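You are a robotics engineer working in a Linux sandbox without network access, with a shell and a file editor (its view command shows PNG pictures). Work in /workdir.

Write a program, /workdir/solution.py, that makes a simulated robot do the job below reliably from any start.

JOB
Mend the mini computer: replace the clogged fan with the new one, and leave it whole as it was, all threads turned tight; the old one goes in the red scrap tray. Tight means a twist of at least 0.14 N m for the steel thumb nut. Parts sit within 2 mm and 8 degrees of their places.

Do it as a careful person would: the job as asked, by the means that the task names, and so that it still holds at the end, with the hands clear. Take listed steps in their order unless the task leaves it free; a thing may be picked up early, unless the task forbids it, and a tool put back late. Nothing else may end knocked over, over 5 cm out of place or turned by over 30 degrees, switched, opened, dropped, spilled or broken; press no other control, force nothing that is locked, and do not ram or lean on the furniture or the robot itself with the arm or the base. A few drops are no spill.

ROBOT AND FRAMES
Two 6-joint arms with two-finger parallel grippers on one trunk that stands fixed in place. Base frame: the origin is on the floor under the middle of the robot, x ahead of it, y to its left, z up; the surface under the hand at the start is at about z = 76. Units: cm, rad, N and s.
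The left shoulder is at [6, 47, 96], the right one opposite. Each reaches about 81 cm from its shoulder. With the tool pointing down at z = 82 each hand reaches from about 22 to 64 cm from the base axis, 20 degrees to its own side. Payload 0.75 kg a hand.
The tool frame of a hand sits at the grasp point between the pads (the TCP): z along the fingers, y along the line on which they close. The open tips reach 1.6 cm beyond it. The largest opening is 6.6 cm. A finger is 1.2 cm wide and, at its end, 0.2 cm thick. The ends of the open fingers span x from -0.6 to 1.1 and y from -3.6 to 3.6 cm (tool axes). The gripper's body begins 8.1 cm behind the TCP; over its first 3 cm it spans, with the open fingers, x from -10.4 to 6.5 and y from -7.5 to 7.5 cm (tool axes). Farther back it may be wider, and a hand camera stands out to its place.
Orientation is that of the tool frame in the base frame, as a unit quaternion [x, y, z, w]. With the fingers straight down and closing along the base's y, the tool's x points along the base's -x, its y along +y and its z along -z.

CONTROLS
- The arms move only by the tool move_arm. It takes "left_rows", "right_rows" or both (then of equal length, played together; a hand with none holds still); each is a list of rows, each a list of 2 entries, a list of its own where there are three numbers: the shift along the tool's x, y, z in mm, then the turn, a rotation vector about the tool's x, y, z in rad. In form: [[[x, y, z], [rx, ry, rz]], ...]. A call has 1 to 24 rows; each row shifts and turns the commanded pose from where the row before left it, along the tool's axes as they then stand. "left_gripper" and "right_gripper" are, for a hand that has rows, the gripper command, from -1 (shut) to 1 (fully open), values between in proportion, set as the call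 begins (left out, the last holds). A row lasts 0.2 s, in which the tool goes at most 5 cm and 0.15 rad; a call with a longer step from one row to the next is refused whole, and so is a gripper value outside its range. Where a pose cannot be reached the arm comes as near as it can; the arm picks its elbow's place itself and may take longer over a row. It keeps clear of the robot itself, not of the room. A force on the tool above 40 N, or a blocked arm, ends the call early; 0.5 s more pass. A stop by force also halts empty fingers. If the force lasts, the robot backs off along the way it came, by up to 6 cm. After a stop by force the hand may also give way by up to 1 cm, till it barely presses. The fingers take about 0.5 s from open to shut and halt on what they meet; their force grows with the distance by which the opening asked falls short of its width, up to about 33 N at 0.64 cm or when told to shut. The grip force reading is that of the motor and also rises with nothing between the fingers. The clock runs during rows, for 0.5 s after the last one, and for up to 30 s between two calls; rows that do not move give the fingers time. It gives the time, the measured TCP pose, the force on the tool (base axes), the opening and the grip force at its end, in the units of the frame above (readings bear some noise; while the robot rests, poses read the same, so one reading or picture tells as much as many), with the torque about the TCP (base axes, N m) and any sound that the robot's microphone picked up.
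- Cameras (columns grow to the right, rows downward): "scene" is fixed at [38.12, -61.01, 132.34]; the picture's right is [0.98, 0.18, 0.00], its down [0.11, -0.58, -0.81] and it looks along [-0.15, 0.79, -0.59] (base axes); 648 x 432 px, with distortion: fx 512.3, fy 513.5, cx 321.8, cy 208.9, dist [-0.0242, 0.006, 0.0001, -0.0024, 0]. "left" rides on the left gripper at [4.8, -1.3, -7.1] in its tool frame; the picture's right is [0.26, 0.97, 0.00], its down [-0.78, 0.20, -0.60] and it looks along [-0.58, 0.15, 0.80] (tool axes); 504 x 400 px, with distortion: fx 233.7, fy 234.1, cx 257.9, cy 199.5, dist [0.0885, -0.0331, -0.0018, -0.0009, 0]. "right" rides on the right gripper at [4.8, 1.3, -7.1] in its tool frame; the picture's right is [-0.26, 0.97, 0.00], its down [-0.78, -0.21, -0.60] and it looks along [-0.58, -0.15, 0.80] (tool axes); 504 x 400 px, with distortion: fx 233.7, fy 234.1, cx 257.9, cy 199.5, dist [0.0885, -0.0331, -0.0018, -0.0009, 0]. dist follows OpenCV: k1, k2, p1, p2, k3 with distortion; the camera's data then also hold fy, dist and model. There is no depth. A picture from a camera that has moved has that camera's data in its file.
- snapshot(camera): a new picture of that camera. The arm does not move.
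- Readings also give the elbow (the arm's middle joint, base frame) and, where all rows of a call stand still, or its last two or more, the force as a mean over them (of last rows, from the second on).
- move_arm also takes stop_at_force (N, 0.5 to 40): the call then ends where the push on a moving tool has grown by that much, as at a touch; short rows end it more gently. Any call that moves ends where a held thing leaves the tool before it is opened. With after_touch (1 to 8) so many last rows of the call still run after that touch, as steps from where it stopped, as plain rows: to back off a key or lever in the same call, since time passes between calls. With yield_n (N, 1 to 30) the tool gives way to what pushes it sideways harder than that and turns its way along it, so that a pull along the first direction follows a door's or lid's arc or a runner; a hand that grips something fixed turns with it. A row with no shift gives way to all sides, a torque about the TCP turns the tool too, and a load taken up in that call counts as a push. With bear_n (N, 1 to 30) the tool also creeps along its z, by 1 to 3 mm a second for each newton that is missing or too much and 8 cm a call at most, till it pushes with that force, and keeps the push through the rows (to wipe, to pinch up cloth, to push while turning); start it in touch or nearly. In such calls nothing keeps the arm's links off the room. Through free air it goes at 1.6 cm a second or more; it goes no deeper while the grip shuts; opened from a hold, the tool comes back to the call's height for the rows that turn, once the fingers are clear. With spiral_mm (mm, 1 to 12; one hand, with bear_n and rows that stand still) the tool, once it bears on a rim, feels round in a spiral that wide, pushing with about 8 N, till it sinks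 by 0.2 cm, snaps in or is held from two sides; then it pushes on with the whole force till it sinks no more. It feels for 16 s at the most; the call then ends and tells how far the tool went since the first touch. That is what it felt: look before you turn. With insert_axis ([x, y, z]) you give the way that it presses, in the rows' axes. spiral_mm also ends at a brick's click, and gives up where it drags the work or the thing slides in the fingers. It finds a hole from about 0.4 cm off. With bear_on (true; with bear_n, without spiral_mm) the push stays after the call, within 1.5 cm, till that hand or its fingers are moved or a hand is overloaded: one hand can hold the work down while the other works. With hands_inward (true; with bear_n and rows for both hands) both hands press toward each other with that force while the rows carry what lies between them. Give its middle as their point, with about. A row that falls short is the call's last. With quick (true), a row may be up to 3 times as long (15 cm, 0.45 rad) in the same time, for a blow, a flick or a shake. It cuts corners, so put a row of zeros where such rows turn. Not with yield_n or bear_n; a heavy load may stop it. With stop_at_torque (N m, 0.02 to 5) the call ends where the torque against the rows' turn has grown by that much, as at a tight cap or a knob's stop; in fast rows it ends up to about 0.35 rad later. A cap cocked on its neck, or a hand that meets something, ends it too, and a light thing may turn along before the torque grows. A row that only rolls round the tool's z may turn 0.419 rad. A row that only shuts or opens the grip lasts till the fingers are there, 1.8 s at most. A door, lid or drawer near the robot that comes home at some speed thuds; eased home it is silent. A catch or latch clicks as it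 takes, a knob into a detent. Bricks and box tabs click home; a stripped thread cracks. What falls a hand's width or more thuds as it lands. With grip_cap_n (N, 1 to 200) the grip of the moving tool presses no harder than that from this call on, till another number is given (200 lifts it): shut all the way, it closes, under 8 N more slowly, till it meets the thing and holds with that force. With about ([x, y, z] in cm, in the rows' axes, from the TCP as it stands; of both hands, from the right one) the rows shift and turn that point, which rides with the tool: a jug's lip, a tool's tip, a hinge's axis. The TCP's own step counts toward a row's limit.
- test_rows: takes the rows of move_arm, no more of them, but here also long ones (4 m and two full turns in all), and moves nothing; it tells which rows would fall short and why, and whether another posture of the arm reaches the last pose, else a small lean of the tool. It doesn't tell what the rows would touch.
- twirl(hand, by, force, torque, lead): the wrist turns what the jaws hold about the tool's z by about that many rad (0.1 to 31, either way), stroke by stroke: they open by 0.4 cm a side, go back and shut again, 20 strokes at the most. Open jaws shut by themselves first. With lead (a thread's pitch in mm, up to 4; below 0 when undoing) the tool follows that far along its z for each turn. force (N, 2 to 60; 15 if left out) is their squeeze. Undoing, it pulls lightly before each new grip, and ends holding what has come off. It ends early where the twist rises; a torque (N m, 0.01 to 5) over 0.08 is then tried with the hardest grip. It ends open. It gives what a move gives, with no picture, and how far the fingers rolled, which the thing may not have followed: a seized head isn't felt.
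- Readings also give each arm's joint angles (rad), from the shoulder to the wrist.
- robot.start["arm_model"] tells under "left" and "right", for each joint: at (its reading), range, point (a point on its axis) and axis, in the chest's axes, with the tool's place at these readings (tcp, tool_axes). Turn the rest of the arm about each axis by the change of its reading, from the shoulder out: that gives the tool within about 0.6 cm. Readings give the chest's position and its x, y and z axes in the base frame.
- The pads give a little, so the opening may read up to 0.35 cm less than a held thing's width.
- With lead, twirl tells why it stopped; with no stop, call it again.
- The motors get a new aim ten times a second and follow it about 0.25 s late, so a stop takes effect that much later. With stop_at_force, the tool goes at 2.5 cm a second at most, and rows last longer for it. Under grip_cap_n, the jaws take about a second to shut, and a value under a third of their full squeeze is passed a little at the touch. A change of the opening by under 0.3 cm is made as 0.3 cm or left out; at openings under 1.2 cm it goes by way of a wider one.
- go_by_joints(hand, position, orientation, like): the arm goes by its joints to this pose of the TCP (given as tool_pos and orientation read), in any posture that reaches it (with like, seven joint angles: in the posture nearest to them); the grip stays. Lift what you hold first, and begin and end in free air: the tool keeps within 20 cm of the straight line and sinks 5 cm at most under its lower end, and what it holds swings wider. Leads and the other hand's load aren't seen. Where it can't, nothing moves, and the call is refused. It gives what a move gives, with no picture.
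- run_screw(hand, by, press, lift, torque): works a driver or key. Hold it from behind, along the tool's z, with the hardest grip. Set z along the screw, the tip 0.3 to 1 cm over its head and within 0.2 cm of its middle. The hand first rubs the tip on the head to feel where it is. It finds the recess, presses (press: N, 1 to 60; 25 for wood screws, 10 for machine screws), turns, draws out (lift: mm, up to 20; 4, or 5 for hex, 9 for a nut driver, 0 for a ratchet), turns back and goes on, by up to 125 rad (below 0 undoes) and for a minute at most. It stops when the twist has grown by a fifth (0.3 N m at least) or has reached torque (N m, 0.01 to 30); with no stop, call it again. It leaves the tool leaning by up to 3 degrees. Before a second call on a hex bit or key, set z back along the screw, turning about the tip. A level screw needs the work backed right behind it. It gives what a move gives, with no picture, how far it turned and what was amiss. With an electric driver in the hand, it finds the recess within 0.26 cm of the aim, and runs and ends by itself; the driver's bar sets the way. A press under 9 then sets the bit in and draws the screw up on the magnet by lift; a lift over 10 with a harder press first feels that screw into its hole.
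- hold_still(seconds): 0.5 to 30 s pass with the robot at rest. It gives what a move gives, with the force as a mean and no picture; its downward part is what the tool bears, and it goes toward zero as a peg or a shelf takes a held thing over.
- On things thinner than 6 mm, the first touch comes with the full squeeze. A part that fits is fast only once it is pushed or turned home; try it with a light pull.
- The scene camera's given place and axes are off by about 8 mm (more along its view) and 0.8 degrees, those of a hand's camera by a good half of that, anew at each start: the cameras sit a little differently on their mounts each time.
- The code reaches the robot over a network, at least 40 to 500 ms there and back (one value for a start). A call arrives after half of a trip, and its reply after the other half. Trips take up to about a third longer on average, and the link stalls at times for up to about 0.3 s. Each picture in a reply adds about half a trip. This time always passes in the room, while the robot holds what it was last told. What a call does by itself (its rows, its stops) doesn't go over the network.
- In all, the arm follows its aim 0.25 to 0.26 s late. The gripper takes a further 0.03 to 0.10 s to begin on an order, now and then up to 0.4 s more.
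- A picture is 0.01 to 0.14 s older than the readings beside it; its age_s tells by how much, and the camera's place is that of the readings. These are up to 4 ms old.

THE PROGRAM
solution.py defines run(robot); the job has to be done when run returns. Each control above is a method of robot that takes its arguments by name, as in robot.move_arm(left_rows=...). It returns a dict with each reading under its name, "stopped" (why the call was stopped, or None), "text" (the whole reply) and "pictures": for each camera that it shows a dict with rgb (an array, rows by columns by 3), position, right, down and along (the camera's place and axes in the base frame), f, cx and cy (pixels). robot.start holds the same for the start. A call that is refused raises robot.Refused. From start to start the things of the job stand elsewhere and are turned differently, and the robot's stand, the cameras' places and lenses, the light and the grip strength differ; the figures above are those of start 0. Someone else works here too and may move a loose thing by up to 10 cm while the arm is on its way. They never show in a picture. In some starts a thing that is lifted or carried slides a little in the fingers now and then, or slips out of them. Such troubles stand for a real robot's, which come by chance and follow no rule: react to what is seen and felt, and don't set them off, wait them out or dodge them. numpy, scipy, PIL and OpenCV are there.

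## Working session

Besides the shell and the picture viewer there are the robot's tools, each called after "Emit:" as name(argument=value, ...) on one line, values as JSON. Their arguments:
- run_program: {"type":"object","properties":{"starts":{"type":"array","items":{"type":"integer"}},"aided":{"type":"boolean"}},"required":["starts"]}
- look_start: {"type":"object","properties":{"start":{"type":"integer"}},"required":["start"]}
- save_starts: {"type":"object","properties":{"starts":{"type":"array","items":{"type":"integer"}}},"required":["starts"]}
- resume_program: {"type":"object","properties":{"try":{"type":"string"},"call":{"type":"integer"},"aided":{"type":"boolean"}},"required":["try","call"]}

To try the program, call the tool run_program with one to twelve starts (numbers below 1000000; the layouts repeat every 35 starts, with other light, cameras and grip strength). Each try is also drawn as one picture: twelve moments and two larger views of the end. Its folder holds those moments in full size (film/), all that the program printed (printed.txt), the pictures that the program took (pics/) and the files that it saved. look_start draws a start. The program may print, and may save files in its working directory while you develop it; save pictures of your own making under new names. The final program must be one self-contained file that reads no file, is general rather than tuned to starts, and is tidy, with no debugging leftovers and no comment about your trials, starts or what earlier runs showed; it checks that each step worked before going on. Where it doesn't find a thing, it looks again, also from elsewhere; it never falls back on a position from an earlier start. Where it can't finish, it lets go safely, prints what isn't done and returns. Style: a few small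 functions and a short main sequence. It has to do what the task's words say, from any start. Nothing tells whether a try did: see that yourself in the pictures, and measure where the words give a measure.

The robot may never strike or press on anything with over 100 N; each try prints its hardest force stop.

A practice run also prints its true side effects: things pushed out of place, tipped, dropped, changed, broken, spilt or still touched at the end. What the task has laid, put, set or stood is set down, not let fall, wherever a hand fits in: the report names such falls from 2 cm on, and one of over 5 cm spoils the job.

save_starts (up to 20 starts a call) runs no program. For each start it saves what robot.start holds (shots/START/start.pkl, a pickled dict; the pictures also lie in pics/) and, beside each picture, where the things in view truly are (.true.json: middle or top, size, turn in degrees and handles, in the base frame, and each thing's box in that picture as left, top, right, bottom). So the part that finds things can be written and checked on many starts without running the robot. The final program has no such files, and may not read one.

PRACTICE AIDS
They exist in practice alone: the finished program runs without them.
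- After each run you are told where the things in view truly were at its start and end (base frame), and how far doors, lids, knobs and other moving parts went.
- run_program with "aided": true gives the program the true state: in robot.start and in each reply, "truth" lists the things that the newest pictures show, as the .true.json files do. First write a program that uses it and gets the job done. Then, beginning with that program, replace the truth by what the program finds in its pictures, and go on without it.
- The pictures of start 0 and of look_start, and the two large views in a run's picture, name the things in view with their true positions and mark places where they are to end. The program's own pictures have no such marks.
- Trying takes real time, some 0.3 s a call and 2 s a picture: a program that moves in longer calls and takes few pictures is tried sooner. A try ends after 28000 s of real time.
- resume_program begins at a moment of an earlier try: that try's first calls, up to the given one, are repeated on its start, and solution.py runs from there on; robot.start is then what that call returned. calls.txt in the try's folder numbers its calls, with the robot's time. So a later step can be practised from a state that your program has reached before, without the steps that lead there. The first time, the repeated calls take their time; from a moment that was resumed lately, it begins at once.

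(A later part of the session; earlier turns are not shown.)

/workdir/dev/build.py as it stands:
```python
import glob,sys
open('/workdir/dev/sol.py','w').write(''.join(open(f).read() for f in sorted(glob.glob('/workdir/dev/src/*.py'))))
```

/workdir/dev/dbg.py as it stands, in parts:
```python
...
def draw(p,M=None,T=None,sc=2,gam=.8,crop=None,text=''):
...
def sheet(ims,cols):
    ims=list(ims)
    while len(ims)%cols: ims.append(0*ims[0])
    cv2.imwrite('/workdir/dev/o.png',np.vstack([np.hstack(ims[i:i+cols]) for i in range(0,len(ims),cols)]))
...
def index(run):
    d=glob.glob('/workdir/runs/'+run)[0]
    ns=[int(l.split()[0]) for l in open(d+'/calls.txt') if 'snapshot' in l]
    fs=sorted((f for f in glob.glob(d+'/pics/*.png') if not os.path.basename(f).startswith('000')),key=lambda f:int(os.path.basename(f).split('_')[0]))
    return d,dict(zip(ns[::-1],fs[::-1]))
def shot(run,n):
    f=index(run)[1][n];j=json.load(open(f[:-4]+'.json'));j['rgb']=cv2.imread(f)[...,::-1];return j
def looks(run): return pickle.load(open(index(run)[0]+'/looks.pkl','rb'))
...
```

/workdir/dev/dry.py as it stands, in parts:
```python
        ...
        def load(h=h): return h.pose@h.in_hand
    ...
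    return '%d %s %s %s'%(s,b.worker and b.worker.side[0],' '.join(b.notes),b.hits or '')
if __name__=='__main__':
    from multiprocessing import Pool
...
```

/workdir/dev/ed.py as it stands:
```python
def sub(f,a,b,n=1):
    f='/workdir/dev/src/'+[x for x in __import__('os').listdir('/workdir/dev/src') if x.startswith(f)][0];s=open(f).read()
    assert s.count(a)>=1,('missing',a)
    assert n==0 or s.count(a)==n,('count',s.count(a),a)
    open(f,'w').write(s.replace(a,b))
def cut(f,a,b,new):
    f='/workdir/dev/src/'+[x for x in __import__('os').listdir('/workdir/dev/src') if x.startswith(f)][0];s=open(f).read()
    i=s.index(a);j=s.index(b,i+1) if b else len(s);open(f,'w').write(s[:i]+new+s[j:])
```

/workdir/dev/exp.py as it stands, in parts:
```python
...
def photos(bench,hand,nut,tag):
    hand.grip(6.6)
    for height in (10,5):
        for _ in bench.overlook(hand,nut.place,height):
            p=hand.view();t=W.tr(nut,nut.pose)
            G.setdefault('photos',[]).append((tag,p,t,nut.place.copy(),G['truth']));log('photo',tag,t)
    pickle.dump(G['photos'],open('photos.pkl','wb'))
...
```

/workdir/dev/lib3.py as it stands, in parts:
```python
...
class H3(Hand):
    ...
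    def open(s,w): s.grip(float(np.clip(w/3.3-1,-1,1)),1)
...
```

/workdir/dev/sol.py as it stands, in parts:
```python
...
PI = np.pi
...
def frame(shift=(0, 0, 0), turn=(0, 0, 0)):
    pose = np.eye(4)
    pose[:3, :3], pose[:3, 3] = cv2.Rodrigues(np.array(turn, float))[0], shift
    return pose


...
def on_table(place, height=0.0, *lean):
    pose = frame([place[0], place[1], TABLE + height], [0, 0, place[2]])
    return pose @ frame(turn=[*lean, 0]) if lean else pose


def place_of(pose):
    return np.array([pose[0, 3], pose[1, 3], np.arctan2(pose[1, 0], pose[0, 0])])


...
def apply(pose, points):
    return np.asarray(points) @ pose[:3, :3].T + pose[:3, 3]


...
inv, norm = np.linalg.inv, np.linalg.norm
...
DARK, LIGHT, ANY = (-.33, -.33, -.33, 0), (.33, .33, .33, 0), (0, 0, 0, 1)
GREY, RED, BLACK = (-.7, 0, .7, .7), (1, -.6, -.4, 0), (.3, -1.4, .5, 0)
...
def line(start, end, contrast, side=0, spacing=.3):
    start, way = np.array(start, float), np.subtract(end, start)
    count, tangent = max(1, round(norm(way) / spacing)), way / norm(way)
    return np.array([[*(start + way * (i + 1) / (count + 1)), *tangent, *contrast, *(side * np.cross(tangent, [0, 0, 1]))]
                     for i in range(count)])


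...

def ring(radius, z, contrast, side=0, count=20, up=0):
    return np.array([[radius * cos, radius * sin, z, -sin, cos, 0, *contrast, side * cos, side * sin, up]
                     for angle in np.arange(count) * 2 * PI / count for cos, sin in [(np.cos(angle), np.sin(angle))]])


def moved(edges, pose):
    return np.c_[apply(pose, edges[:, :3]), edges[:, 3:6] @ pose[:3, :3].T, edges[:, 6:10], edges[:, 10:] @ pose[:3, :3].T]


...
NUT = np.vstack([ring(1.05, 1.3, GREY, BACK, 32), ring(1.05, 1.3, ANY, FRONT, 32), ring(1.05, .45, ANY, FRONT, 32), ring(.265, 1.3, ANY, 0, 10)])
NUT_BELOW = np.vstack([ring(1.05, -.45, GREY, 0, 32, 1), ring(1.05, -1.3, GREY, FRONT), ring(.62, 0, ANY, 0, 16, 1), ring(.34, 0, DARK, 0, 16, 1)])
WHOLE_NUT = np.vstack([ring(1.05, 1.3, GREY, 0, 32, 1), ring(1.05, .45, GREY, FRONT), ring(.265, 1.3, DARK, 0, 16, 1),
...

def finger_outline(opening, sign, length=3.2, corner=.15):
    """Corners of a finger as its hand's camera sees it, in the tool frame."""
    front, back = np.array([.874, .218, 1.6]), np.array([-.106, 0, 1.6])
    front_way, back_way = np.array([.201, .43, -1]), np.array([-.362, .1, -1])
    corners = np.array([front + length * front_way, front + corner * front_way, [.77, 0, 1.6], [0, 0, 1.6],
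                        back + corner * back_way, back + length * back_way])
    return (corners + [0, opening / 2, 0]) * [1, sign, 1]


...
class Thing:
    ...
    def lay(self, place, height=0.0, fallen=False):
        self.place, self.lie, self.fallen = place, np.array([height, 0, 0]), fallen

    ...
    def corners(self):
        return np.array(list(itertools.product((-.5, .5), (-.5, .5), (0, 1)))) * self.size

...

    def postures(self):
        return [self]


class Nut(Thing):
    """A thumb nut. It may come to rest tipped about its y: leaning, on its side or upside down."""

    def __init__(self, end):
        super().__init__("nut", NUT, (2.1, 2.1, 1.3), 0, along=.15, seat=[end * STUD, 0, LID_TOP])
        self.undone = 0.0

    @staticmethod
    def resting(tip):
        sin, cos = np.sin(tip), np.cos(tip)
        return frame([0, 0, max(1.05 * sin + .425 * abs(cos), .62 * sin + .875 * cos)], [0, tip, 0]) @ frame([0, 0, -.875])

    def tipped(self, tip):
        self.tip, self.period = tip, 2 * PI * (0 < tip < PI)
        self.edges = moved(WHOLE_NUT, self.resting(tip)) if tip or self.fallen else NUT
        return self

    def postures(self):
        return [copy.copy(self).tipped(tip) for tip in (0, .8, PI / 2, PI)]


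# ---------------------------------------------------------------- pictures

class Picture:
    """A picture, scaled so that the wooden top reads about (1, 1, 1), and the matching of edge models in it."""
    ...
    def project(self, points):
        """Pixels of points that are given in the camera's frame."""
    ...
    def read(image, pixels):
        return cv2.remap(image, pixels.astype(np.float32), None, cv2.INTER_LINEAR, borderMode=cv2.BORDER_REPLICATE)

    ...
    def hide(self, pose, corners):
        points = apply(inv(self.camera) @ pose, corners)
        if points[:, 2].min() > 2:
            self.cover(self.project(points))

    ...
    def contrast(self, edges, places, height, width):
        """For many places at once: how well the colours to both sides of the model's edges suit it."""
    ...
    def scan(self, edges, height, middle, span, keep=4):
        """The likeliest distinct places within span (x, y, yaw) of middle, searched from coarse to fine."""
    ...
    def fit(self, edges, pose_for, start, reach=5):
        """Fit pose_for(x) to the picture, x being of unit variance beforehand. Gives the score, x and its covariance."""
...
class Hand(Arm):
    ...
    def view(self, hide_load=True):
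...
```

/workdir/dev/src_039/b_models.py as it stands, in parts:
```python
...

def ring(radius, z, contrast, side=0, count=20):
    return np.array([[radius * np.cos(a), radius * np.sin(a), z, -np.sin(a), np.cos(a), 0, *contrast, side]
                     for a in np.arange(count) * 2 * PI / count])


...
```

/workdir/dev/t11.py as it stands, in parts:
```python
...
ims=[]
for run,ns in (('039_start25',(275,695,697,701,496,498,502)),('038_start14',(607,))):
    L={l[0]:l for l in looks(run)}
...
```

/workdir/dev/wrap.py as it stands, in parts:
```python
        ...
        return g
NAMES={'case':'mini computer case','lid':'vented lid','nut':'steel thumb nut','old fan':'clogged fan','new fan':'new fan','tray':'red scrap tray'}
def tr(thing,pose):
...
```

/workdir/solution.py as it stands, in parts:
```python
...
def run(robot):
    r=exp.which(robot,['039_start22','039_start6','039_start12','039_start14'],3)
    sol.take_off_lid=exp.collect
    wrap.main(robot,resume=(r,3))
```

```bash
cd /workdir/dev; cat > t12.py <<'E'
from dbg import *
ims=[]
for tag,p,t,place,truth in pickle.load(open('/workdir/runs/%s/photos.pkl'%sys.argv[1],'rb'))[:18]:
    if not t: continue
    c=p.project(apply(inv(p.camera),np.array(t['centre']))).round().astype(int)
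    im=cv2.copyMakeBorder(p.shot['rgb'][...,::-1].copy(),50,50,50,50,0)[c[1]:c[1]+100,c[0]:c[0]+100]
    im=cv2.resize(im,None,fx=2,fy=2,interpolation=cv2.INTER_CUBIC);cv2.putText(im,'%s t%d'%(tag,t['tilt']),(4,16),0,.55,(0,255,255),2);ims.append(im)
sheet(ims,6)
E
python t12.py 044_start22
```

```text
(no output)
```

View /workdir/dev/o.png

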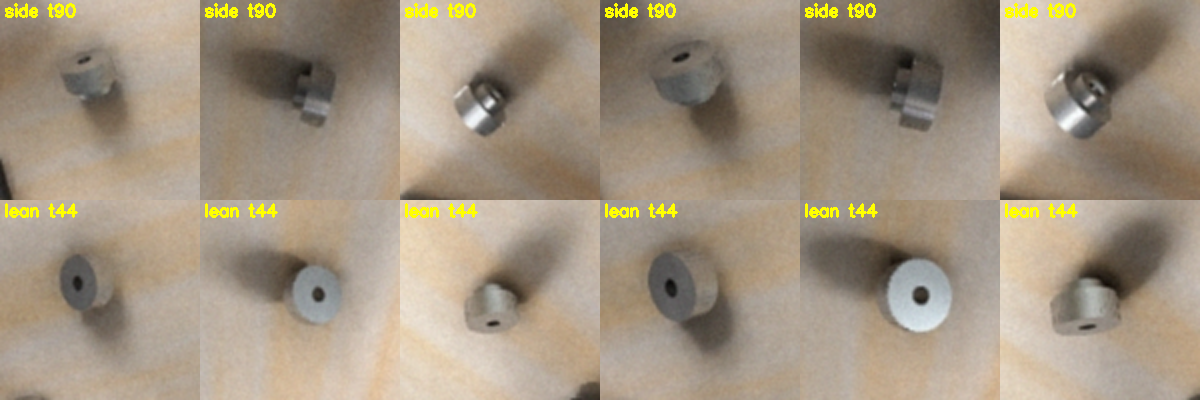

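```bash
cd /workdir/dev; python - <<'E'
from ed import *
cut('b','NUT_BELOW =','POSTS =','''NUT_RIMS = np.vstack([ring(radius, z, contrast, 0, round(60 * radius)) for radius, z, contrast in
                      ((1.05, 1.3, GREY), (1.05, .45, GREY), (.62, 0, GREY), (.265, 1.3, DARK), (.34, 0, DARK))])
NUT_SIDES = np.vstack([line([0, side * radius, middle + side * half], [0, side * radius, middle - side * half], GREY, 0, .1)
                       for side in (1, -1) for radius, middle, half in ((1.05, .875, -.425), (.62, .225, -.225))])
''')
sub('b','''def ring(radius, z, contrast, side=0, count=20, up=0):''','''def ring(radius, z, contrast, side=0, count=20):''')
sub('b','side * sin, up]','side * sin, 0]')
sub('b','''def finger_outline(''','''def nut_outline(way):
    """The edges of a nut that show from a direction, evenly spread in that view."""
    edges = np.vstack([NUT_RIMS, moved(NUT_SIDES, frame(turn=[0, 0, np.arctan2(way[1], way[0])]))])
    edges[:len(NUT_RIMS), 3:6] *= 1 if way[2] > 0 else -1
    x, y, z = (edges[:, None, :3] + np.arange(.1, 2.5, .1)[:, None] * way).T
    edges = edges[~np.any((np.hypot(x, y) < np.where(z > .45, 1.04, .61)) & (np.abs(z - .65) < .645), 0)]
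    return edges[np.diff(np.cumsum(norm(np.cross(edges[:, 3:6], way), axis=1)) // 1.5, prepend=0) > 0]


def finger_outline(''')
cut('b','    def postures(self):\n        return [self]','class Nut','''    def postures(self):
        return [self]

    def edges_from(self, eye):
        return self.edges


''')
cut('b','    def tipped(','    def postures(self):\n        return [copy','''    def tipped(self, tip):
        self.tip, self.period = tip, 2 * PI * (0 < tip < PI)
        return self

    def edges_from(self, eye):
        if not (self.tip or self.fallen):
            return self.edges
        way = apply(inv(self.resting(self.tip)), eye) - [0, 0, .875]
        return moved(nut_outline(way / norm(way)), self.resting(self.tip))

''')
E
python build.py; cat > t13.py <<'E'
from dbg import *
import sol
def data():
    for run,ns in (('039_start25',(275,695,697,701,496,498,502)),):
        L={l[0]:l for l in looks(run)}
        for n in ns:
            _,text,meta,cam,T,truth=L[n];p=Picture(shot(run,n));p.camera=cam;p.hidden[300:]=1
            t=[x for x in truth if x['name']=='steel thumb nut' and 'centre' in x]
            yield p,max(t,key=lambda x:x['tilt']) if n not in(496,498,502) else min(t,key=lambda x:x['tilt'])
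    for run in sys.argv[1:]:
        for tag,p,t,place,truth in pickle.load(open('/workdir/runs/%s/photos.pkl'%run,'rb'))[:18]:
            if t: yield p,t
if __name__=='__main__':
  ims=[]
  for p,t in data():
    nut=Nut(1);nut.lay(np.array([*t['centre'][:2],0]),fallen=True);res=[];cam=p.camera
    cands=p.scan(ring(1.0,.9,GREY,0,24),0,nut.place+[3,2,0],(16,16,0),8)
    d=[norm(c[:2]-nut.place[:2]) for c in cands];k=int(np.argmin(d));c=cands[k]
    for v in nut.postures():
        best=(0,None,None,0)
        for yaw in np.arange(0,v.period or .1,PI/6):
            P=on_table((*c[:2],yaw))
            for reach in (6,):
                E=v.edges_from(apply(inv(P),cam[:3,3]))
                f=lambda x:inv(cam)@P@frame(*np.split(np.array([.6,.6,.2,.03,.03,.2])*x,2))
                s,x,_=p.fit(E,f,np.zeros(6),reach);best=max(best,(s-.004*x@x,f(x),E,place_of(cam@f(x))[2]),key=lambda a:a[0])
        res.append(best)
    j=int(np.argmax([r[0] for r in res]))
    print(t['tilt'],'rank',k,'d %.2f'%d[k],np.array([r[0] for r in res]),'heading %.2f'%res[j][3])
    ims.append(draw(p,res[j][2],res[j][1],3,crop=33,text='%d %d'%(t['tilt'],j)))
  sheet(ims,7)
E
python t13.py 044_start22
```

```text
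180 rank 0 d 0.09 [0.55 0.44 0.34 0.72] heading 0.01
180 rank 0 d 0.45 [0.6  0.5  0.41 0.62] heading 0.01
180 rank 2 d 0.64 [0.61 0.33 0.29 0.55] heading 0.00
180 rank 6 d 0.91 [0.27 0.32 0.28 0.4 ] heading 0.01
0 rank 0 d 0.59 [0.76 0.58 0.38 0.38] heading 0.01
0 rank 2 d 0.59 [0.72 0.4  0.34 0.37] heading 0.02
0 rank 4 d 0.50 [0.76 0.36 0.33 0.25] heading -0.01
90 rank 0 d 8.44 [0.28 0.44 0.34 0.27] heading -0.53
90 rank 5 d 9.43 [0.29 0.43 0.39 0.28] heading 1.61
90 rank 1 d 0.87 [0.31 0.5  0.57 0.37] heading 2.97
90 rank 7 d 7.86 [0.36 0.37 0.37 0.28] heading 2.03
90 rank 6 d 9.56 [0.25 0.34 0.37 0.27] heading -0.58
90 rank 5 d 0.71 [0.27 0.33 0.35 0.31] heading -0.46
44 rank 5 d 0.87 [0.4  0.68 0.39 0.38] heading -2.24
44 rank 0 d 0.67 [0.45 0.73 0.4  0.29] heading -2.18
44 rank 1 d 0.65 [0.48 0.57 0.49 0.38] heading -2.44
44 rank 2 d 0.62 [0.36 0.68 0.3  0.32] heading -2.25
44 rank 0 d 0.56 [0.44 0.78 0.41 0.36] heading -2.23
44 rank 0 d 0.46 [0.32 0.61 0.35 0.3 ] heading -2.25
```

View /workdir/dev/o.png

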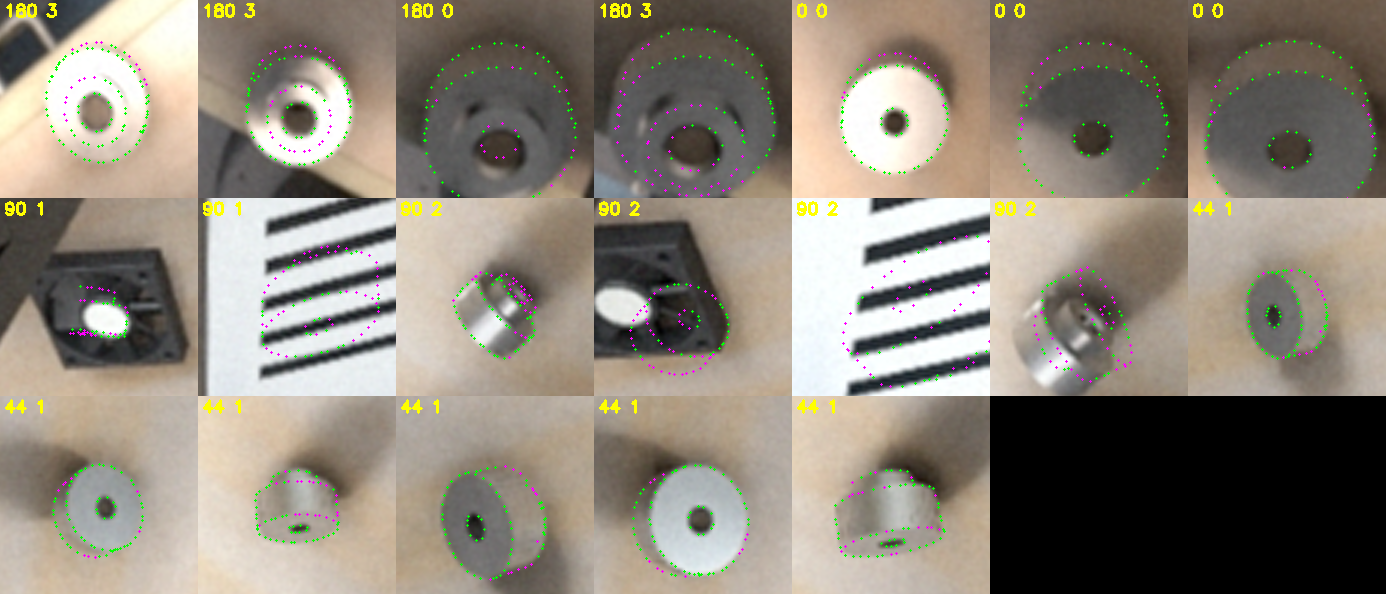

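```bash
cd /workdir/dev; cat > t14.py <<'E'
from t13 import *
import sol,time
HOLE=eval(os.environ.get('HOLE','DARK'));K=float(os.environ.get('K',1))
sol.NUT_RIMS=np.vstack([ring(r,z,c,0,round(60*r*k)) for r,z,c,k in ((1.05,1.3,GREY,1),(1.05,.45,GREY,1),(.62,0,GREY,1),(.265,1.3,HOLE,K),(.34,0,HOLE,K))])
ims=[];b=ck('039_start22',3)
for i,(p,t) in enumerate(data()):
    nut=Nut(1);nut.lay(np.array([*t['centre'][:2],0]),fallen=True);res=[];cam=p.camera
    if i>=7:
        for o in (b.case,b.tray,b.new_fan): p.hide(o.pose,o.corners())
    t0=time.time()
    g=nut.place+[3,2,0]+np.array(list(itertools.product(np.arange(-16,16,.3),np.arange(-16,16,.3),[0])))
    s=p.contrast(ring(.95,.9,GREY,0,24),g,0,.35);g=g[np.argsort(-s)];cands=[]
    while len(cands)<8: cands.append(g[0]);g=g[norm(g-g[0],axis=1)>1.5]
    d=[norm(c[:2]-nut.place[:2]) for c in cands];k=int(np.argmin(d));c=cands[k] if d[k]<1.5 else nut.place
    for v in nut.postures():
        best=(0,None,None,0)
        for yaw in np.arange(0,v.period or .1,PI/6):
            P=on_table((*c[:2],yaw));E=v.edges_from(apply(inv(P),cam[:3,3]))
            P=on_table(p.scan(E,0,place_of(P),(.9,.9,0),1)[0])
            f=lambda x:inv(cam)@P@frame(*np.split(np.array([.4,.4,.2,.03,.03,.2])*x,2))
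            s,x,_=p.fit(E,f,np.zeros(6),4);best=max(best,(s-.004*x@x,f(x),E,place_of(cam@f(x))[2]),key=lambda a:a[0])
        res.append(best)
    j=int(np.argmax([r[0] for r in res]))
    print(t['tilt'],'rank',k,'d %.2f'%d[k],np.array([r[0] for r in res]),'heading %.2f'%res[j][3],'%.1f'%(time.time()-t0))
    ims.append(draw(p,res[j][2],res[j][1],3,crop=33,text='%d %d'%(t['tilt'],j)))
sheet(ims,7)
E
(HOLE=DARK K=1 python t14.py 044_start22 > a1; HOLE=ANY K=2 python t14.py 044_start22 >a2;  HOLE='(.4,-.33,-1,.5)' K=2 python t14.py 044_start22 >a3); paste a1 <(grep -o '\[.*\]' a2) <(grep -o '\[.*\]' a3)
```

```text
180 rank 0 d 0.28 [0.53 0.47 0.5  0.71] heading 0.00 0.3	[0.52 0.42 0.6  0.74]	[0.5  0.42 0.5  0.74]
180 rank 0 d 0.54 [0.6  0.5  0.39 0.63] heading 0.01 0.3	[0.58 0.48 0.45 0.67]	[0.58 0.47 0.42 0.67]
180 rank 3 d 0.82 [0.61 0.38 0.44 0.53] heading 0.00 0.3	[0.58 0.42 0.48 0.53]	[0.55 0.38 0.44 0.53]
180 rank 5 d 0.82 [0.68 0.39 0.41 0.41] heading 0.03 0.3	[0.64 0.4  0.5  0.43]	[0.61 0.34 0.39 0.43]
0 rank 0 d 0.54 [0.75 0.58 0.4  0.38] heading 0.01 0.3	[0.77 0.61 0.4  0.38]	[0.76 0.61 0.36 0.37]
0 rank 2 d 0.54 [0.72 0.42 0.38 0.36] heading 0.01 0.3	[0.74 0.48 0.38 0.36]	[0.75 0.49 0.36 0.34]
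0 rank 1 d 0.82 [0.77 0.39 0.33 0.27] heading -0.00 0.3	[0.77 0.44 0.44 0.26]	[0.78 0.45 0.33 0.27]
90 rank 4 d 0.41 [0.28 0.36 0.51 0.31] heading 3.02 0.3	[0.31 0.4  0.55 0.29]	[0.27 0.37 0.55 0.27]
90 rank 0 d 0.51 [0.33 0.33 0.37 0.26] heading -0.01 0.3	[0.34 0.41 0.47 0.36]	[0.33 0.37 0.36 0.28]
90 rank 5 d 0.89 [0.35 0.52 0.41 0.33] heading -1.08 0.3	[0.38 0.47 0.44 0.32]	[0.31 0.49 0.39 0.31]
90 rank 3 d 0.81 [0.25 0.26 0.29 0.25] heading 1.53 0.3	[0.24 0.27 0.35 0.26]	[0.24 0.27 0.3  0.27]
90 rank 3 d 0.73 [0.26 0.37 0.42 0.32] heading 3.12 0.3	[0.27 0.39 0.48 0.3 ]	[0.31 0.39 0.42 0.29]
90 rank 0 d 0.73 [0.35 0.52 0.49 0.27] heading 2.54 0.3	[0.35 0.49 0.56 0.33]	[0.24 0.42 0.5  0.28]
44 rank 5 d 0.54 [0.29 0.28 0.3  0.26] heading -1.54 0.3	[0.26 0.34 0.37 0.24]	[0.32 0.31 0.3  0.27]
44 rank 0 d 0.73 [0.46 0.73 0.39 0.28] heading -2.18 0.3	[0.5  0.76 0.43 0.29]	[0.5  0.76 0.41 0.29]
44 rank 1 d 0.71 [0.48 0.57 0.41 0.38] heading -2.19 0.3	[0.42 0.62 0.45 0.36]	[0.39 0.61 0.4  0.37]
44 rank 1 d 0.64 [0.35 0.69 0.34 0.28] heading -2.25 0.3	[0.35 0.71 0.42 0.28]	[0.22 0.72 0.34 0.26]
44 rank 0 d 0.45 [0.34 0.73 0.4  0.37] heading -2.22 0.3	[0.37 0.77 0.45 0.4 ]	[0.37 0.76 0.41 0.26]
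44 rank 0 d 0.57 [0.37 0.65 0.39 0.32] heading -2.26 0.3	[0.38 0.66 0.45 0.33]	[0.4  0.67 0.4  0.32]
```

View /workdir/dev/o.png

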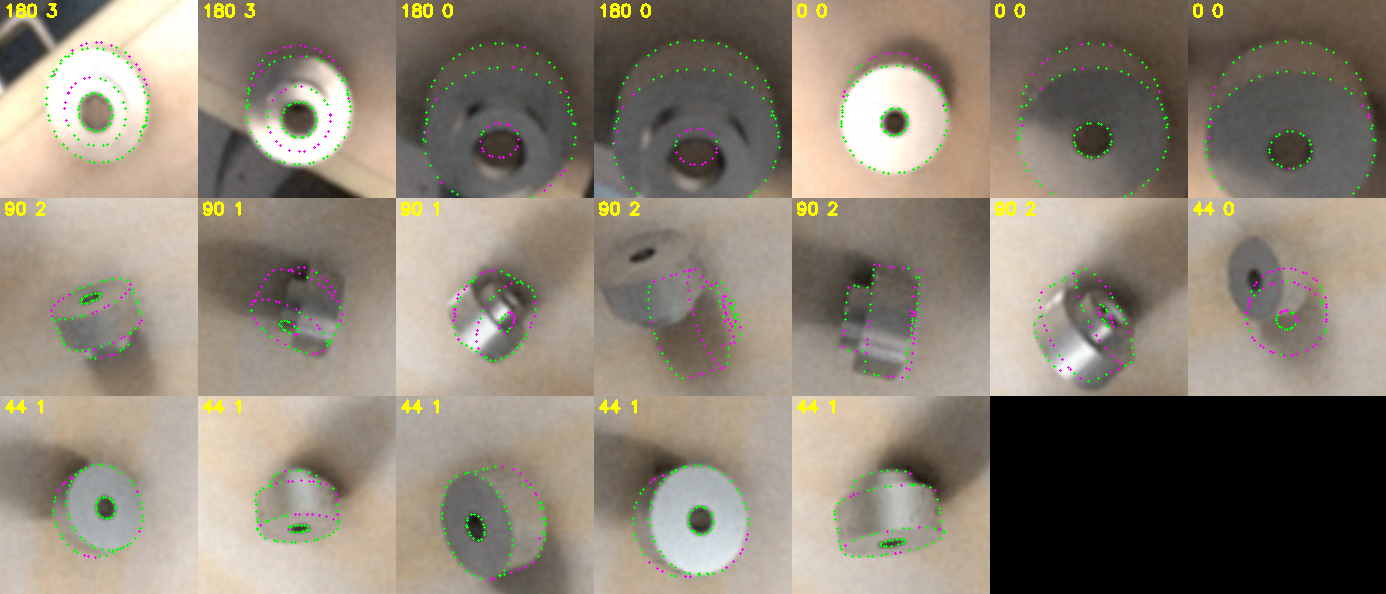

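```bash
cd /workdir/dev; cat > t15.py <<'E'
from t13 import *
import sol,time
R=float(os.environ.get('R',1.05));W=float(os.environ.get('W',.08));C=eval(os.environ.get('C','GREY'))
HOLE=(.4,-.33,-1,.5)
sol.NUT_RIMS=np.vstack([ring(r,z,c,0,round(60*r*k)) for r,z,c,k in ((R,1.3,C,1),(R,.45,C,1),(.62,0,C,1),(.265,1.3,HOLE,2),(.34,0,HOLE,2))])
sol.NUT_SIDES = np.vstack([line([0, side * radius, middle + side * half], [0, side * radius, middle - side * half], C, 0, .1) for side in (1, -1) for radius, middle, half in ((R, .875, -.425), (.62, .225, -.225))])
import inspect;src=inspect.getsource(sol.nut_outline).replace('1.04',str(R-.01));exec(src,sol.__dict__)
ims=[];b=ck('039_start22',3);ch=[]
grid=np.array(list(itertools.product(np.arange(-.8,.81,W),np.arange(-.8,.81,W),[0])))
for i,(p,t) in enumerate(data()):
    nut=Nut(1);nut.lay(np.array([*t['centre'][:2],0]),fallen=True);res=[];cam=p.camera;c=nut.place
    for v in nut.postures():
        best=(0,None,None,0,0)
        for yaw in np.arange(0,v.period or .1,PI/9):
            P=on_table((*c[:2],yaw));E=v.edges_from(apply(inv(P),cam[:3,3]))
            g=place_of(P)+grid;sc=p.contrast(E,g,0,W);P=on_table(g[sc.argmax()])
            f=lambda x:inv(cam)@P@frame(*np.split(np.array([.3,.3,.2,.03,.03,.15])*x,2))
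            s,x,_=p.fit(E,f,np.zeros(6),2.5);best=max(best,(s-.004*x@x,f(x),E,place_of(cam@f(x))[2],sc.max()),key=lambda a:a[0])
        res.append(best)
    j=int(np.argmax([r[0] for r in res]))
    print(t['tilt'],np.array([r[0] for r in res]),np.array([r[4] for r in res]),'%.2f'%res[j][3])
    ims.append(draw(p,res[j][2],res[j][1],3,crop=33,text='%d %d'%(t['tilt'],j)))
sheet(ims,7)
E
(R=1.05 python t15.py 044_start22 > a1; R=1.0 W=.06 python t15.py 044_start22 >a2;  R=1.0 python t15.py 044_start22 >a3); paste a1 <(cut -d']' -f1 a2) a3
```

```text
180 [0.51 0.42 0.5  0.75] [0.68 0.55 0.41 0.63] 0.00	180 [0.66 0.53 0.5  0.67	180 [0.66 0.53 0.5  0.67] [0.71 0.58 0.4  0.63] 0.01
180 [0.57 0.46 0.41 0.65] [0.72 0.68 0.46 0.64] 0.01	180 [0.59 0.49 0.43 0.51	180 [0.58 0.46 0.44 0.51] [0.73 0.6  0.47 0.64] -0.00
180 [0.54 0.37 0.44 0.53] [0.51 0.39 0.32 0.52] 0.01	180 [0.54 0.4  0.42 0.42	180 [0.54 0.35 0.42 0.42] [0.53 0.36 0.39 0.5 ] -0.00
180 [0.61 0.36 0.41 0.42] [0.51 0.39 0.37 0.49] -0.00	180 [0.38 0.34 0.39 0.37	180 [0.38 0.33 0.38 0.38] [0.46 0.43 0.35 0.45] 0.00
0 [0.75 0.61 0.35 0.37] [0.75 0.69 0.35 0.56] -0.00	0 [0.47 0.5  0.39 0.3 	0 [0.47 0.5  0.39 0.3 ] [0.77 0.64 0.36 0.55] 2.07
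0 [0.75 0.49 0.36 0.33] [0.56 0.49 0.31 0.38] -0.01	0 [0.64 0.46 0.37 0.23	0 [0.64 0.45 0.37 0.25] [0.56 0.51 0.27 0.36] -0.00
0 [0.77 0.42 0.35 0.24] [0.61 0.5  0.33 0.4 ] -0.01	0 [0.72 0.43 0.34 0.25	0 [0.74 0.43 0.34 0.25] [0.57 0.54 0.33 0.39] -0.00
90 [0.26 0.33 0.37 0.27] [0.23 0.24 0.24 0.24] -0.02	90 [0.22 0.33 0.35 0.29	90 [0.27 0.34 0.35 0.29] [0.22 0.24 0.23 0.24] -0.00
90 [0.33 0.34 0.42 0.29] [0.3  0.27 0.23 0.29] -0.24	90 [0.32 0.39 0.42 0.33	90 [0.32 0.4  0.41 0.32] [0.3  0.3  0.23 0.3 ] -0.26
90 [0.34 0.5  0.49 0.25] [0.38 0.4  0.33 0.34] -1.08	90 [0.36 0.45 0.56 0.29	90 [0.36 0.46 0.56 0.3 ] [0.38 0.4  0.34 0.34] 2.88
90 [0.24 0.29 0.34 0.27] [0.23 0.23 0.19 0.25] -2.15	90 [0.26 0.34 0.35 0.36	90 [0.24 0.3  0.33 0.35] [0.23 0.22 0.2  0.25] -0.00
90 [0.3  0.38 0.39 0.29] [0.31 0.37 0.25 0.29] 3.14	90 [0.36 0.38 0.39 0.27	90 [0.32 0.37 0.39 0.27] [0.32 0.34 0.24 0.3 ] -3.11
90 [0.28 0.45 0.48 0.31] [0.35 0.36 0.34 0.3 ] -0.38	90 [0.32 0.43 0.47 0.34	90 [0.32 0.43 0.46 0.33] [0.37 0.4  0.33 0.31] -0.36
44 [0.31 0.7  0.37 0.34] [0.26 0.26 0.25 0.25] -2.22	44 [0.36 0.72 0.34 0.31	44 [0.36 0.72 0.34 0.31] [0.26 0.33 0.26 0.25] -2.39
44 [0.49 0.78 0.41 0.27] [0.49 0.54 0.27 0.38] -2.38	44 [0.47 0.77 0.42 0.29	44 [0.48 0.77 0.43 0.27] [0.52 0.55 0.27 0.38] -2.14
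44 [0.4  0.64 0.4  0.36] [0.33 0.43 0.26 0.32] -2.38	44 [0.45 0.61 0.41 0.34	44 [0.44 0.6  0.39 0.34] [0.34 0.43 0.3  0.32] -2.43
44 [0.22 0.7  0.35 0.28] [0.28 0.45 0.23 0.26] -2.23	44 [0.32 0.7  0.37 0.24	44 [0.32 0.69 0.37 0.18] [0.29 0.48 0.21 0.26] -2.37
44 [0.39 0.79 0.39 0.26] [0.56 0.67 0.32 0.4 ] -2.39	44 [0.4  0.81 0.37 0.28	44 [0.39 0.81 0.38 0.25] [0.57 0.7  0.33 0.43] -2.17
44 [0.31 0.65 0.37 0.32] [0.34 0.46 0.3  0.32] -2.34	44 [0.36 0.56 0.36 0.27	44 [0.27 0.56 0.35 0.26] [0.35 0.45 0.3  0.33] -2.16
```

View /workdir/dev/o.png

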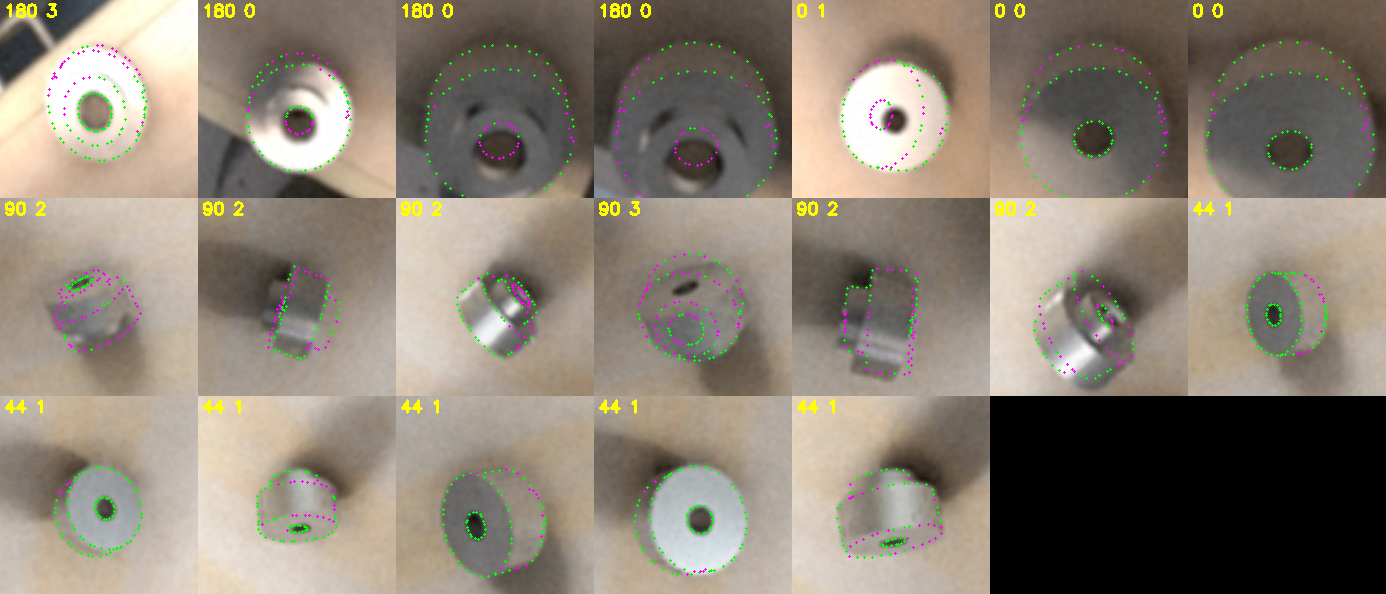

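```bash
cd /workdir/dev; sed -i 's/np.arange(-.8,.81,W),np.arange(-.8,.81,W)/np.arange(-1.4,1.41,W),np.arange(-1.4,1.41,W)/' t15.py; (W=.1 python t15.py 044_start22 > a1; C='(-1.5,0,1.5,.5)' W=.1 python t15.py 044_start22 >a2); paste a1 a2 | tail -12; python - <<'E'
from t13 import *
ims=[]
sys.argv=['','044_start22']
for i,(p,t) in enumerate(data()):
    if i<7 or i>13: continue
    c=p.project(apply(inv(p.camera),np.array(t['centre']))).round().astype(int)
    I=cv2.GaussianBlur(p.image,(0,0),1);ch=(I[...,2]-I[...,0])/(I.mean(2)+.05)
    im=cv2.copyMakeBorder(np.clip(128+500*ch,0,255).astype(np.uint8),50,50,50,50,0)[c[1]:c[1]+99,c[0]:c[0]+99]
    ims.append(cv2.cvtColor(cv2.resize(im,None,fx=2,fy=2),cv2.COLOR_GRAY2BGR))
o=cv2.imread('o.png');cv2.imwrite('o.png',np.vstack([o[198:396],np.hstack(ims)]))
E
```

```text
90 [0.27 0.37 0.53 0.27] [0.27 0.3  0.27 0.27] 2.90	90 [0.31 0.34 0.38 0.31] [0.27 0.29 0.23 0.26] 3.09
90 [0.32 0.39 0.42 0.3 ] [0.34 0.37 0.26 0.32] -0.24	90 [0.33 0.37 0.36 0.31] [0.31 0.31 0.23 0.32] -1.41
90 [0.3  0.49 0.49 0.25] [0.41 0.45 0.35 0.38] -1.08	90 [0.28 0.44 0.41 0.28] [0.37 0.4  0.28 0.36] -1.75
90 [0.31 0.35 0.53 0.39] [0.29 0.33 0.3  0.31] 2.93	90 [0.36 0.36 0.46 0.38] [0.29 0.35 0.27 0.32] 2.90
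90 [0.29 0.39 0.39 0.22] [0.35 0.42 0.28 0.32] -3.13	90 [0.37 0.41 0.41 0.23] [0.33 0.41 0.23 0.3 ] -3.14
90 [0.35 0.45 0.47 0.29] [0.4  0.42 0.37 0.34] -0.38	90 [0.25 0.45 0.44 0.32] [0.36 0.41 0.33 0.33] 0.70
44 [0.26 0.7  0.4  0.34] [0.37 0.48 0.31 0.32] -2.35	44 [0.4  0.72 0.39 0.33] [0.4  0.51 0.29 0.33] -2.35
44 [0.5  0.77 0.41 0.28] [0.53 0.57 0.29 0.42] -2.39	44 [0.43 0.77 0.36 0.26] [0.58 0.64 0.24 0.44] -2.40
44 [0.29 0.64 0.4  0.36] [0.37 0.47 0.28 0.35] -2.38	44 [0.4  0.61 0.38 0.39] [0.35 0.45 0.23 0.35] -2.40
44 [0.23 0.69 0.34 0.18] [0.34 0.49 0.29 0.29] -2.23	44 [0.33 0.7  0.33 0.28] [0.35 0.53 0.27 0.31] -2.22
44 [0.39 0.79 0.39 0.27] [0.6  0.71 0.34 0.44] -2.39	44 [0.35 0.76 0.41 0.23] [0.61 0.75 0.33 0.43] -2.39
44 [0.29 0.65 0.37 0.32] [0.38 0.5  0.33 0.37] -2.34	44 [0.29 0.58 0.35 0.3 ] [0.37 0.47 0.27 0.33] -2.36
```

View /workdir/dev/o.png

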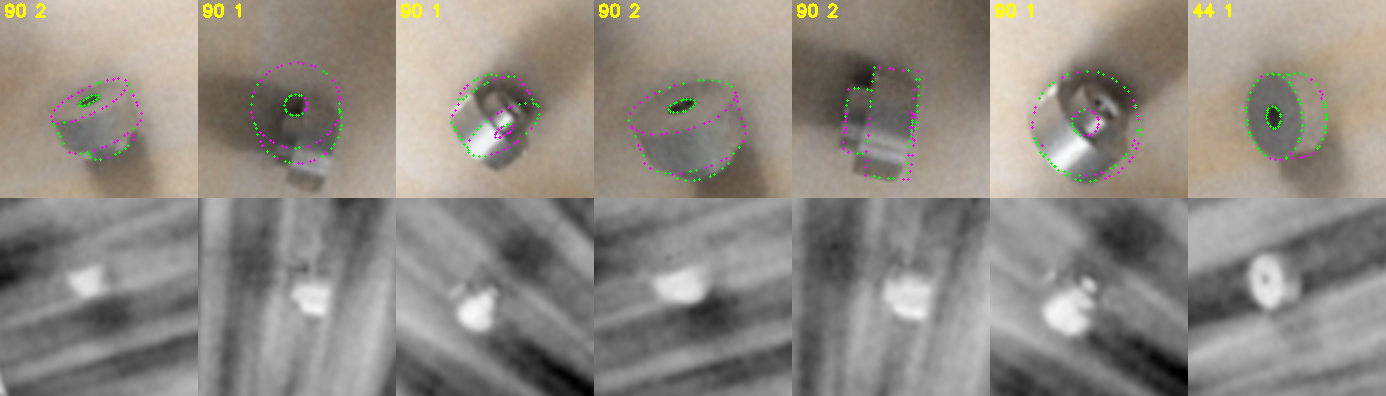

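```bash
cd /workdir/dev; cat > t16.py <<'E'
from t13 import *
import sol
def test(p,b,nuts,tag):
    for o in (b.case,b.tray,b.new_fan): p.hide(o.pose,o.corners())
    spots=b.top.cells[cv2.erode(b.top.bare.astype(np.uint8),np.ones((3,3)))>0]*[1,1,0]
    spots=spots[norm(spots[:,:2]-p.camera[:2,3],axis=1)<22]
    out=[]
    for B,w in ((ring(.8,1.4,(-2,0,2,0),0,12),.55),(ring(.9,1.4,(-1,0,1,0),0,12),.6)):
        s=np.concatenate([p.contrast(B,x,0,w) for x in np.array_split(spots,6)])
        d=np.array([norm(spots[:,:2]-n['centre'][:2],axis=1) for n in nuts]).reshape(-1,len(spots))
        out.append('true %s false %.2f'%(np.array([s[x<1.5].max() for x in d if (x<1.5).any()]),s[(d>2.5).all(0)].max()))
    print(tag,*out)
b=ck('039_start22',3)
for tag,p,t,place,truth in pickle.load(open('/workdir/runs/044_start22/photos.pkl','rb'))[:12]:
    test(p,b,[x for x in truth if x['name']=='steel thumb nut' and 'centre' in x],tag)
for run in '039_start25 039_start6 039_start12 039_start14 039_start7 039_start1 039_start8 039_start21 039_start23 039_start28'.split():
    b=ck(run,3);L=looks(run);n0=pickle.load(open(index(run)[0]+'/ck/3.pkl','rb'))[1]
    for n,text,meta,cam,T,truth in [l for l in L if n0-3<=l[0]<n0+6 and not l[1].startswith('held')][:2]:
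        p=Picture(shot(run,n));p.camera=cam;p.hidden[300:]=1;p.hidden[190:,:]=1
        test(p,b,[x for x in truth if x['name']=='steel thumb nut' and 'centre' in x],run[4:])
E
python t16.py
```

```text
side true [0.66 0.  ] false 0.64 true [0.49 0.  ] false 0.49
side true [0.71 0.31] false 0.62 true [0.52 0.34] false 0.53
side true [0.83] false 0.69 true [0.68] false 0.58
side true [0.68 0.  ] false 0.62 true [0.52 0.  ] false 0.47
side true [0.71 0.  ] false 0.64 true [0.51 0.  ] false 0.50
side true [0.8] false 0.62 true [0.65] false 0.48
lean true [0.75 0.67] false 0.68 true [0.6  0.49] false 0.59
lean true [0.65 0.71] false 0.61 true [0.48 0.59] false 0.51
lean true [0.81 0.74] false 0.76 true [0.66 0.57] false 0.62
lean true [0.79 0.65] false 0.58 true [0.63 0.47] false 0.44
lean true [0.68 0.8 ] false 0.66 true [0.53 0.69] false 0.58
lean true [0.73 0.76] false 0.61 true [0.56 0.59] false 0.47
start25 true [0.84 0.  ] false 0.78 true [0.74 0.  ] false 0.65
start25 true [0.   0.65] false 0.65 true [0.   0.56] false 0.51
start6 true [0.45 0.78] false 0.76 true [0.31 0.62] false 0.67
start6 true [0.71 0.2 ] false 0.66 true [0.67 0.1 ] false 0.48
start12 true [0.8  0.81] false 0.66 true [0.72 0.69] false 0.60
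start12 true [0.27 0.73] false 0.68 true [0.16 0.79] false 0.56
start14 true [0.77 0.71] false 0.68 true [0.65 0.51] false 0.57
start14 true [0.29 0.79] false 0.69 true [0.22 0.72] false 0.55
start7 true [0.89 0.  ] false 0.54 true [0.79 0.  ] false 0.43
start7 true [0. 0.] false 0.77 true [0. 0.] false 0.58
start1 true [0.84 0.61] false 0.51 true [0.71 0.5 ] false 0.40
start1 true [0. 0.] false 0.62 true [0. 0.] false 0.47
start8 true [0.  0.7] false 0.67 true [0.   0.59] false 0.62
start8 true [0. 0.] false 0.66 true [0. 0.] false 0.52
start21 true [0.85 0.52] false 0.68 true [0.75 0.37] false 0.56
start21 true [0.64 0.  ] false 0.59 true [0.57 0.  ] false 0.46
start23 true [0.65 0.88] false 0.64 true [0.59 0.78] false 0.49
start23 true [0. 0.] false 0.65 true [0. 0.] false 0.52
start28 true [0.   0.93] false 0.69 true [0.   0.87] false 0.56
start28 true [0.73 0.  ] false 0.73 true [0.64 0.  ] false 0.63
```

```bash
cd /workdir/dev; python - <<'E'
s=open('t16.py').read()
a=s.index('    spots=b.top');e=s.index("    print(tag")
s=s[:a]+'''    out=[]
    pixels=p.project(apply(inv(p.camera),b.top.cells+[0,0,1.4]));I=p.image
    for sig,rad in ((1,7),(1.5,7),(1.5,8)):
        grey=cv2.GaussianBlur(p.read((I[...,2]-I[...,0])/(I.mean(2)+.1),pixels),(0,0),sig)
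        k=cv2.circle(np.zeros((17,17),np.uint8),(8,8),rad,1)
        s=(grey-cv2.dilate(grey,k))*(b.top.bare&(p.read(p.hidden,pixels)==0)&(norm(b.top.cells-p.camera[:3,3],axis=2)<30))
        d=np.array([norm(b.top.cells[...,:2]-n['centre'][:2],axis=2) for n in nuts]).reshape(-1,*s.shape)
        out.append('%s %.2f'%(np.array([s[x<1.5].max() for x in d if (x<1.5).any()]),s[(d>2.5).all(0)].max()))
'''+s[e:]
open('t16.py','w').write(s)
E
python t16.py | tr -s ' '
```

```text
side [ 0.1 -0. ] 0.03 [ 0.07 -0. ] 0.02 [ 0.07 -0. ] 0.02
side [ 0.09 -0. ] 0.03 [ 0.07 -0. ] 0.02 [ 0.07 -0. ] 0.02
side [ 0.12 -0. ] 0.04 [ 0.09 -0. ] 0.03 [ 0.08 -0. ] 0.03
side [ 0.1 -0. ] 0.02 [ 0.07 -0. ] 0.01 [ 0.07 -0. ] 0.01
side [ 0.1 -0. ] 0.03 [ 0.08 -0. ] 0.02 [ 0.07 -0. ] 0.02
side [ 0.1 -0. ] 0.03 [ 0.08 -0. ] 0.03 [ 0.07 -0. ] 0.03
lean [0.12 0.09] 0.02 [0.08 0.07] 0.02 [0.08 0.06] 0.02
lean [0.09 0.13] 0.02 [0.06 0.11] 0.02 [0.06 0.11] 0.02
lean [0.14 0.06] 0.03 [0.11 0.02] 0.02 [0.1 0.01] 0.03
lean [0.14 0.07] 0.02 [0.1 0.06] 0.02 [0.1 0.05] 0.02
lean [0.11 0.15] 0.02 [0.07 0.13] 0.02 [0.07 0.14] 0.03
lean [0.11 0.06] 0.04 [0.08 0.03] 0.03 [0.04 0.02] 0.03
start25 [-0. -0.] 0.03 [-0. -0.] 0.02 [-0. -0.] 0.03
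start25 [-0. 0.17] 0.02 [-0. 0.16] 0.02 [-0. 0.17] 0.02
start6 [-0. 0.07] 0.02 [-0. 0.07] 0.01 [-0. 0.07] 0.02
start6 [ 0.16 -0.01] 0.02 [ 0.15 -0.01] 0.02 [ 0.16 -0.02] 0.03
start12 [0.13 0.08] 0.03 [0.11 0.08] 0.03 [0.11 0.09] 0.03
start12 [-0. 0.15] 0.03 [-0. 0.15] 0.03 [-0. 0.15] 0.03
start14 [0.12 0.09] 0.02 [0.1 0.03] 0.01 [0.1 0.02] 0.01
start14 [-0.01 0.18] 0.03 [-0.01 0.16] 0.03 [-0.01 0.18] 0.04
start7 [ 0.14 -0. ] 0.03 [ 0.11 -0. ] 0.02 [ 0.13 -0. ] 0.01
start7 [-0. -0.] 0.16 [-0. -0.] 0.09 [-0. -0.] 0.09
start1 [0.09 0.08] 0.01 [0.06 0.08] 0.01 [0.06 0.07] 0.01
start1 [-0. -0.] 0.02 [-0. -0.] 0.02 [-0. -0.] 0.03
start8 [-0. 0.08] 0.03 [-0. 0.06] 0.02 [-0. 0.07] 0.02
start8 [-0. -0.] 0.09 [-0. -0.] 0.07 [-0. -0.] 0.08
start21 [ 0.16 -0.02] 0.02 [ 0.14 -0.02] 0.02 [ 0.15 -0.02] 0.02
start21 [ 0.13 -0. ] 0.01 [ 0.1 -0. ] 0.01 [ 0.1 -0. ] 0.01
start23 [0.15 0.11] 0.03 [0.12 0.09] 0.02 [0.11 0.11] 0.02
start23 [-0. -0.] 0.06 [-0. -0.] 0.04 [-0. -0.] 0.04
start28 [-0. 0.21] 0.06 [-0. 0.18] 0.04 [-0. 0.2] 0.03
start28 [ 0.09 -0. ] 0.02 [ 0.09 -0. ] 0.01 [ 0.1 -0. ] 0.01
```

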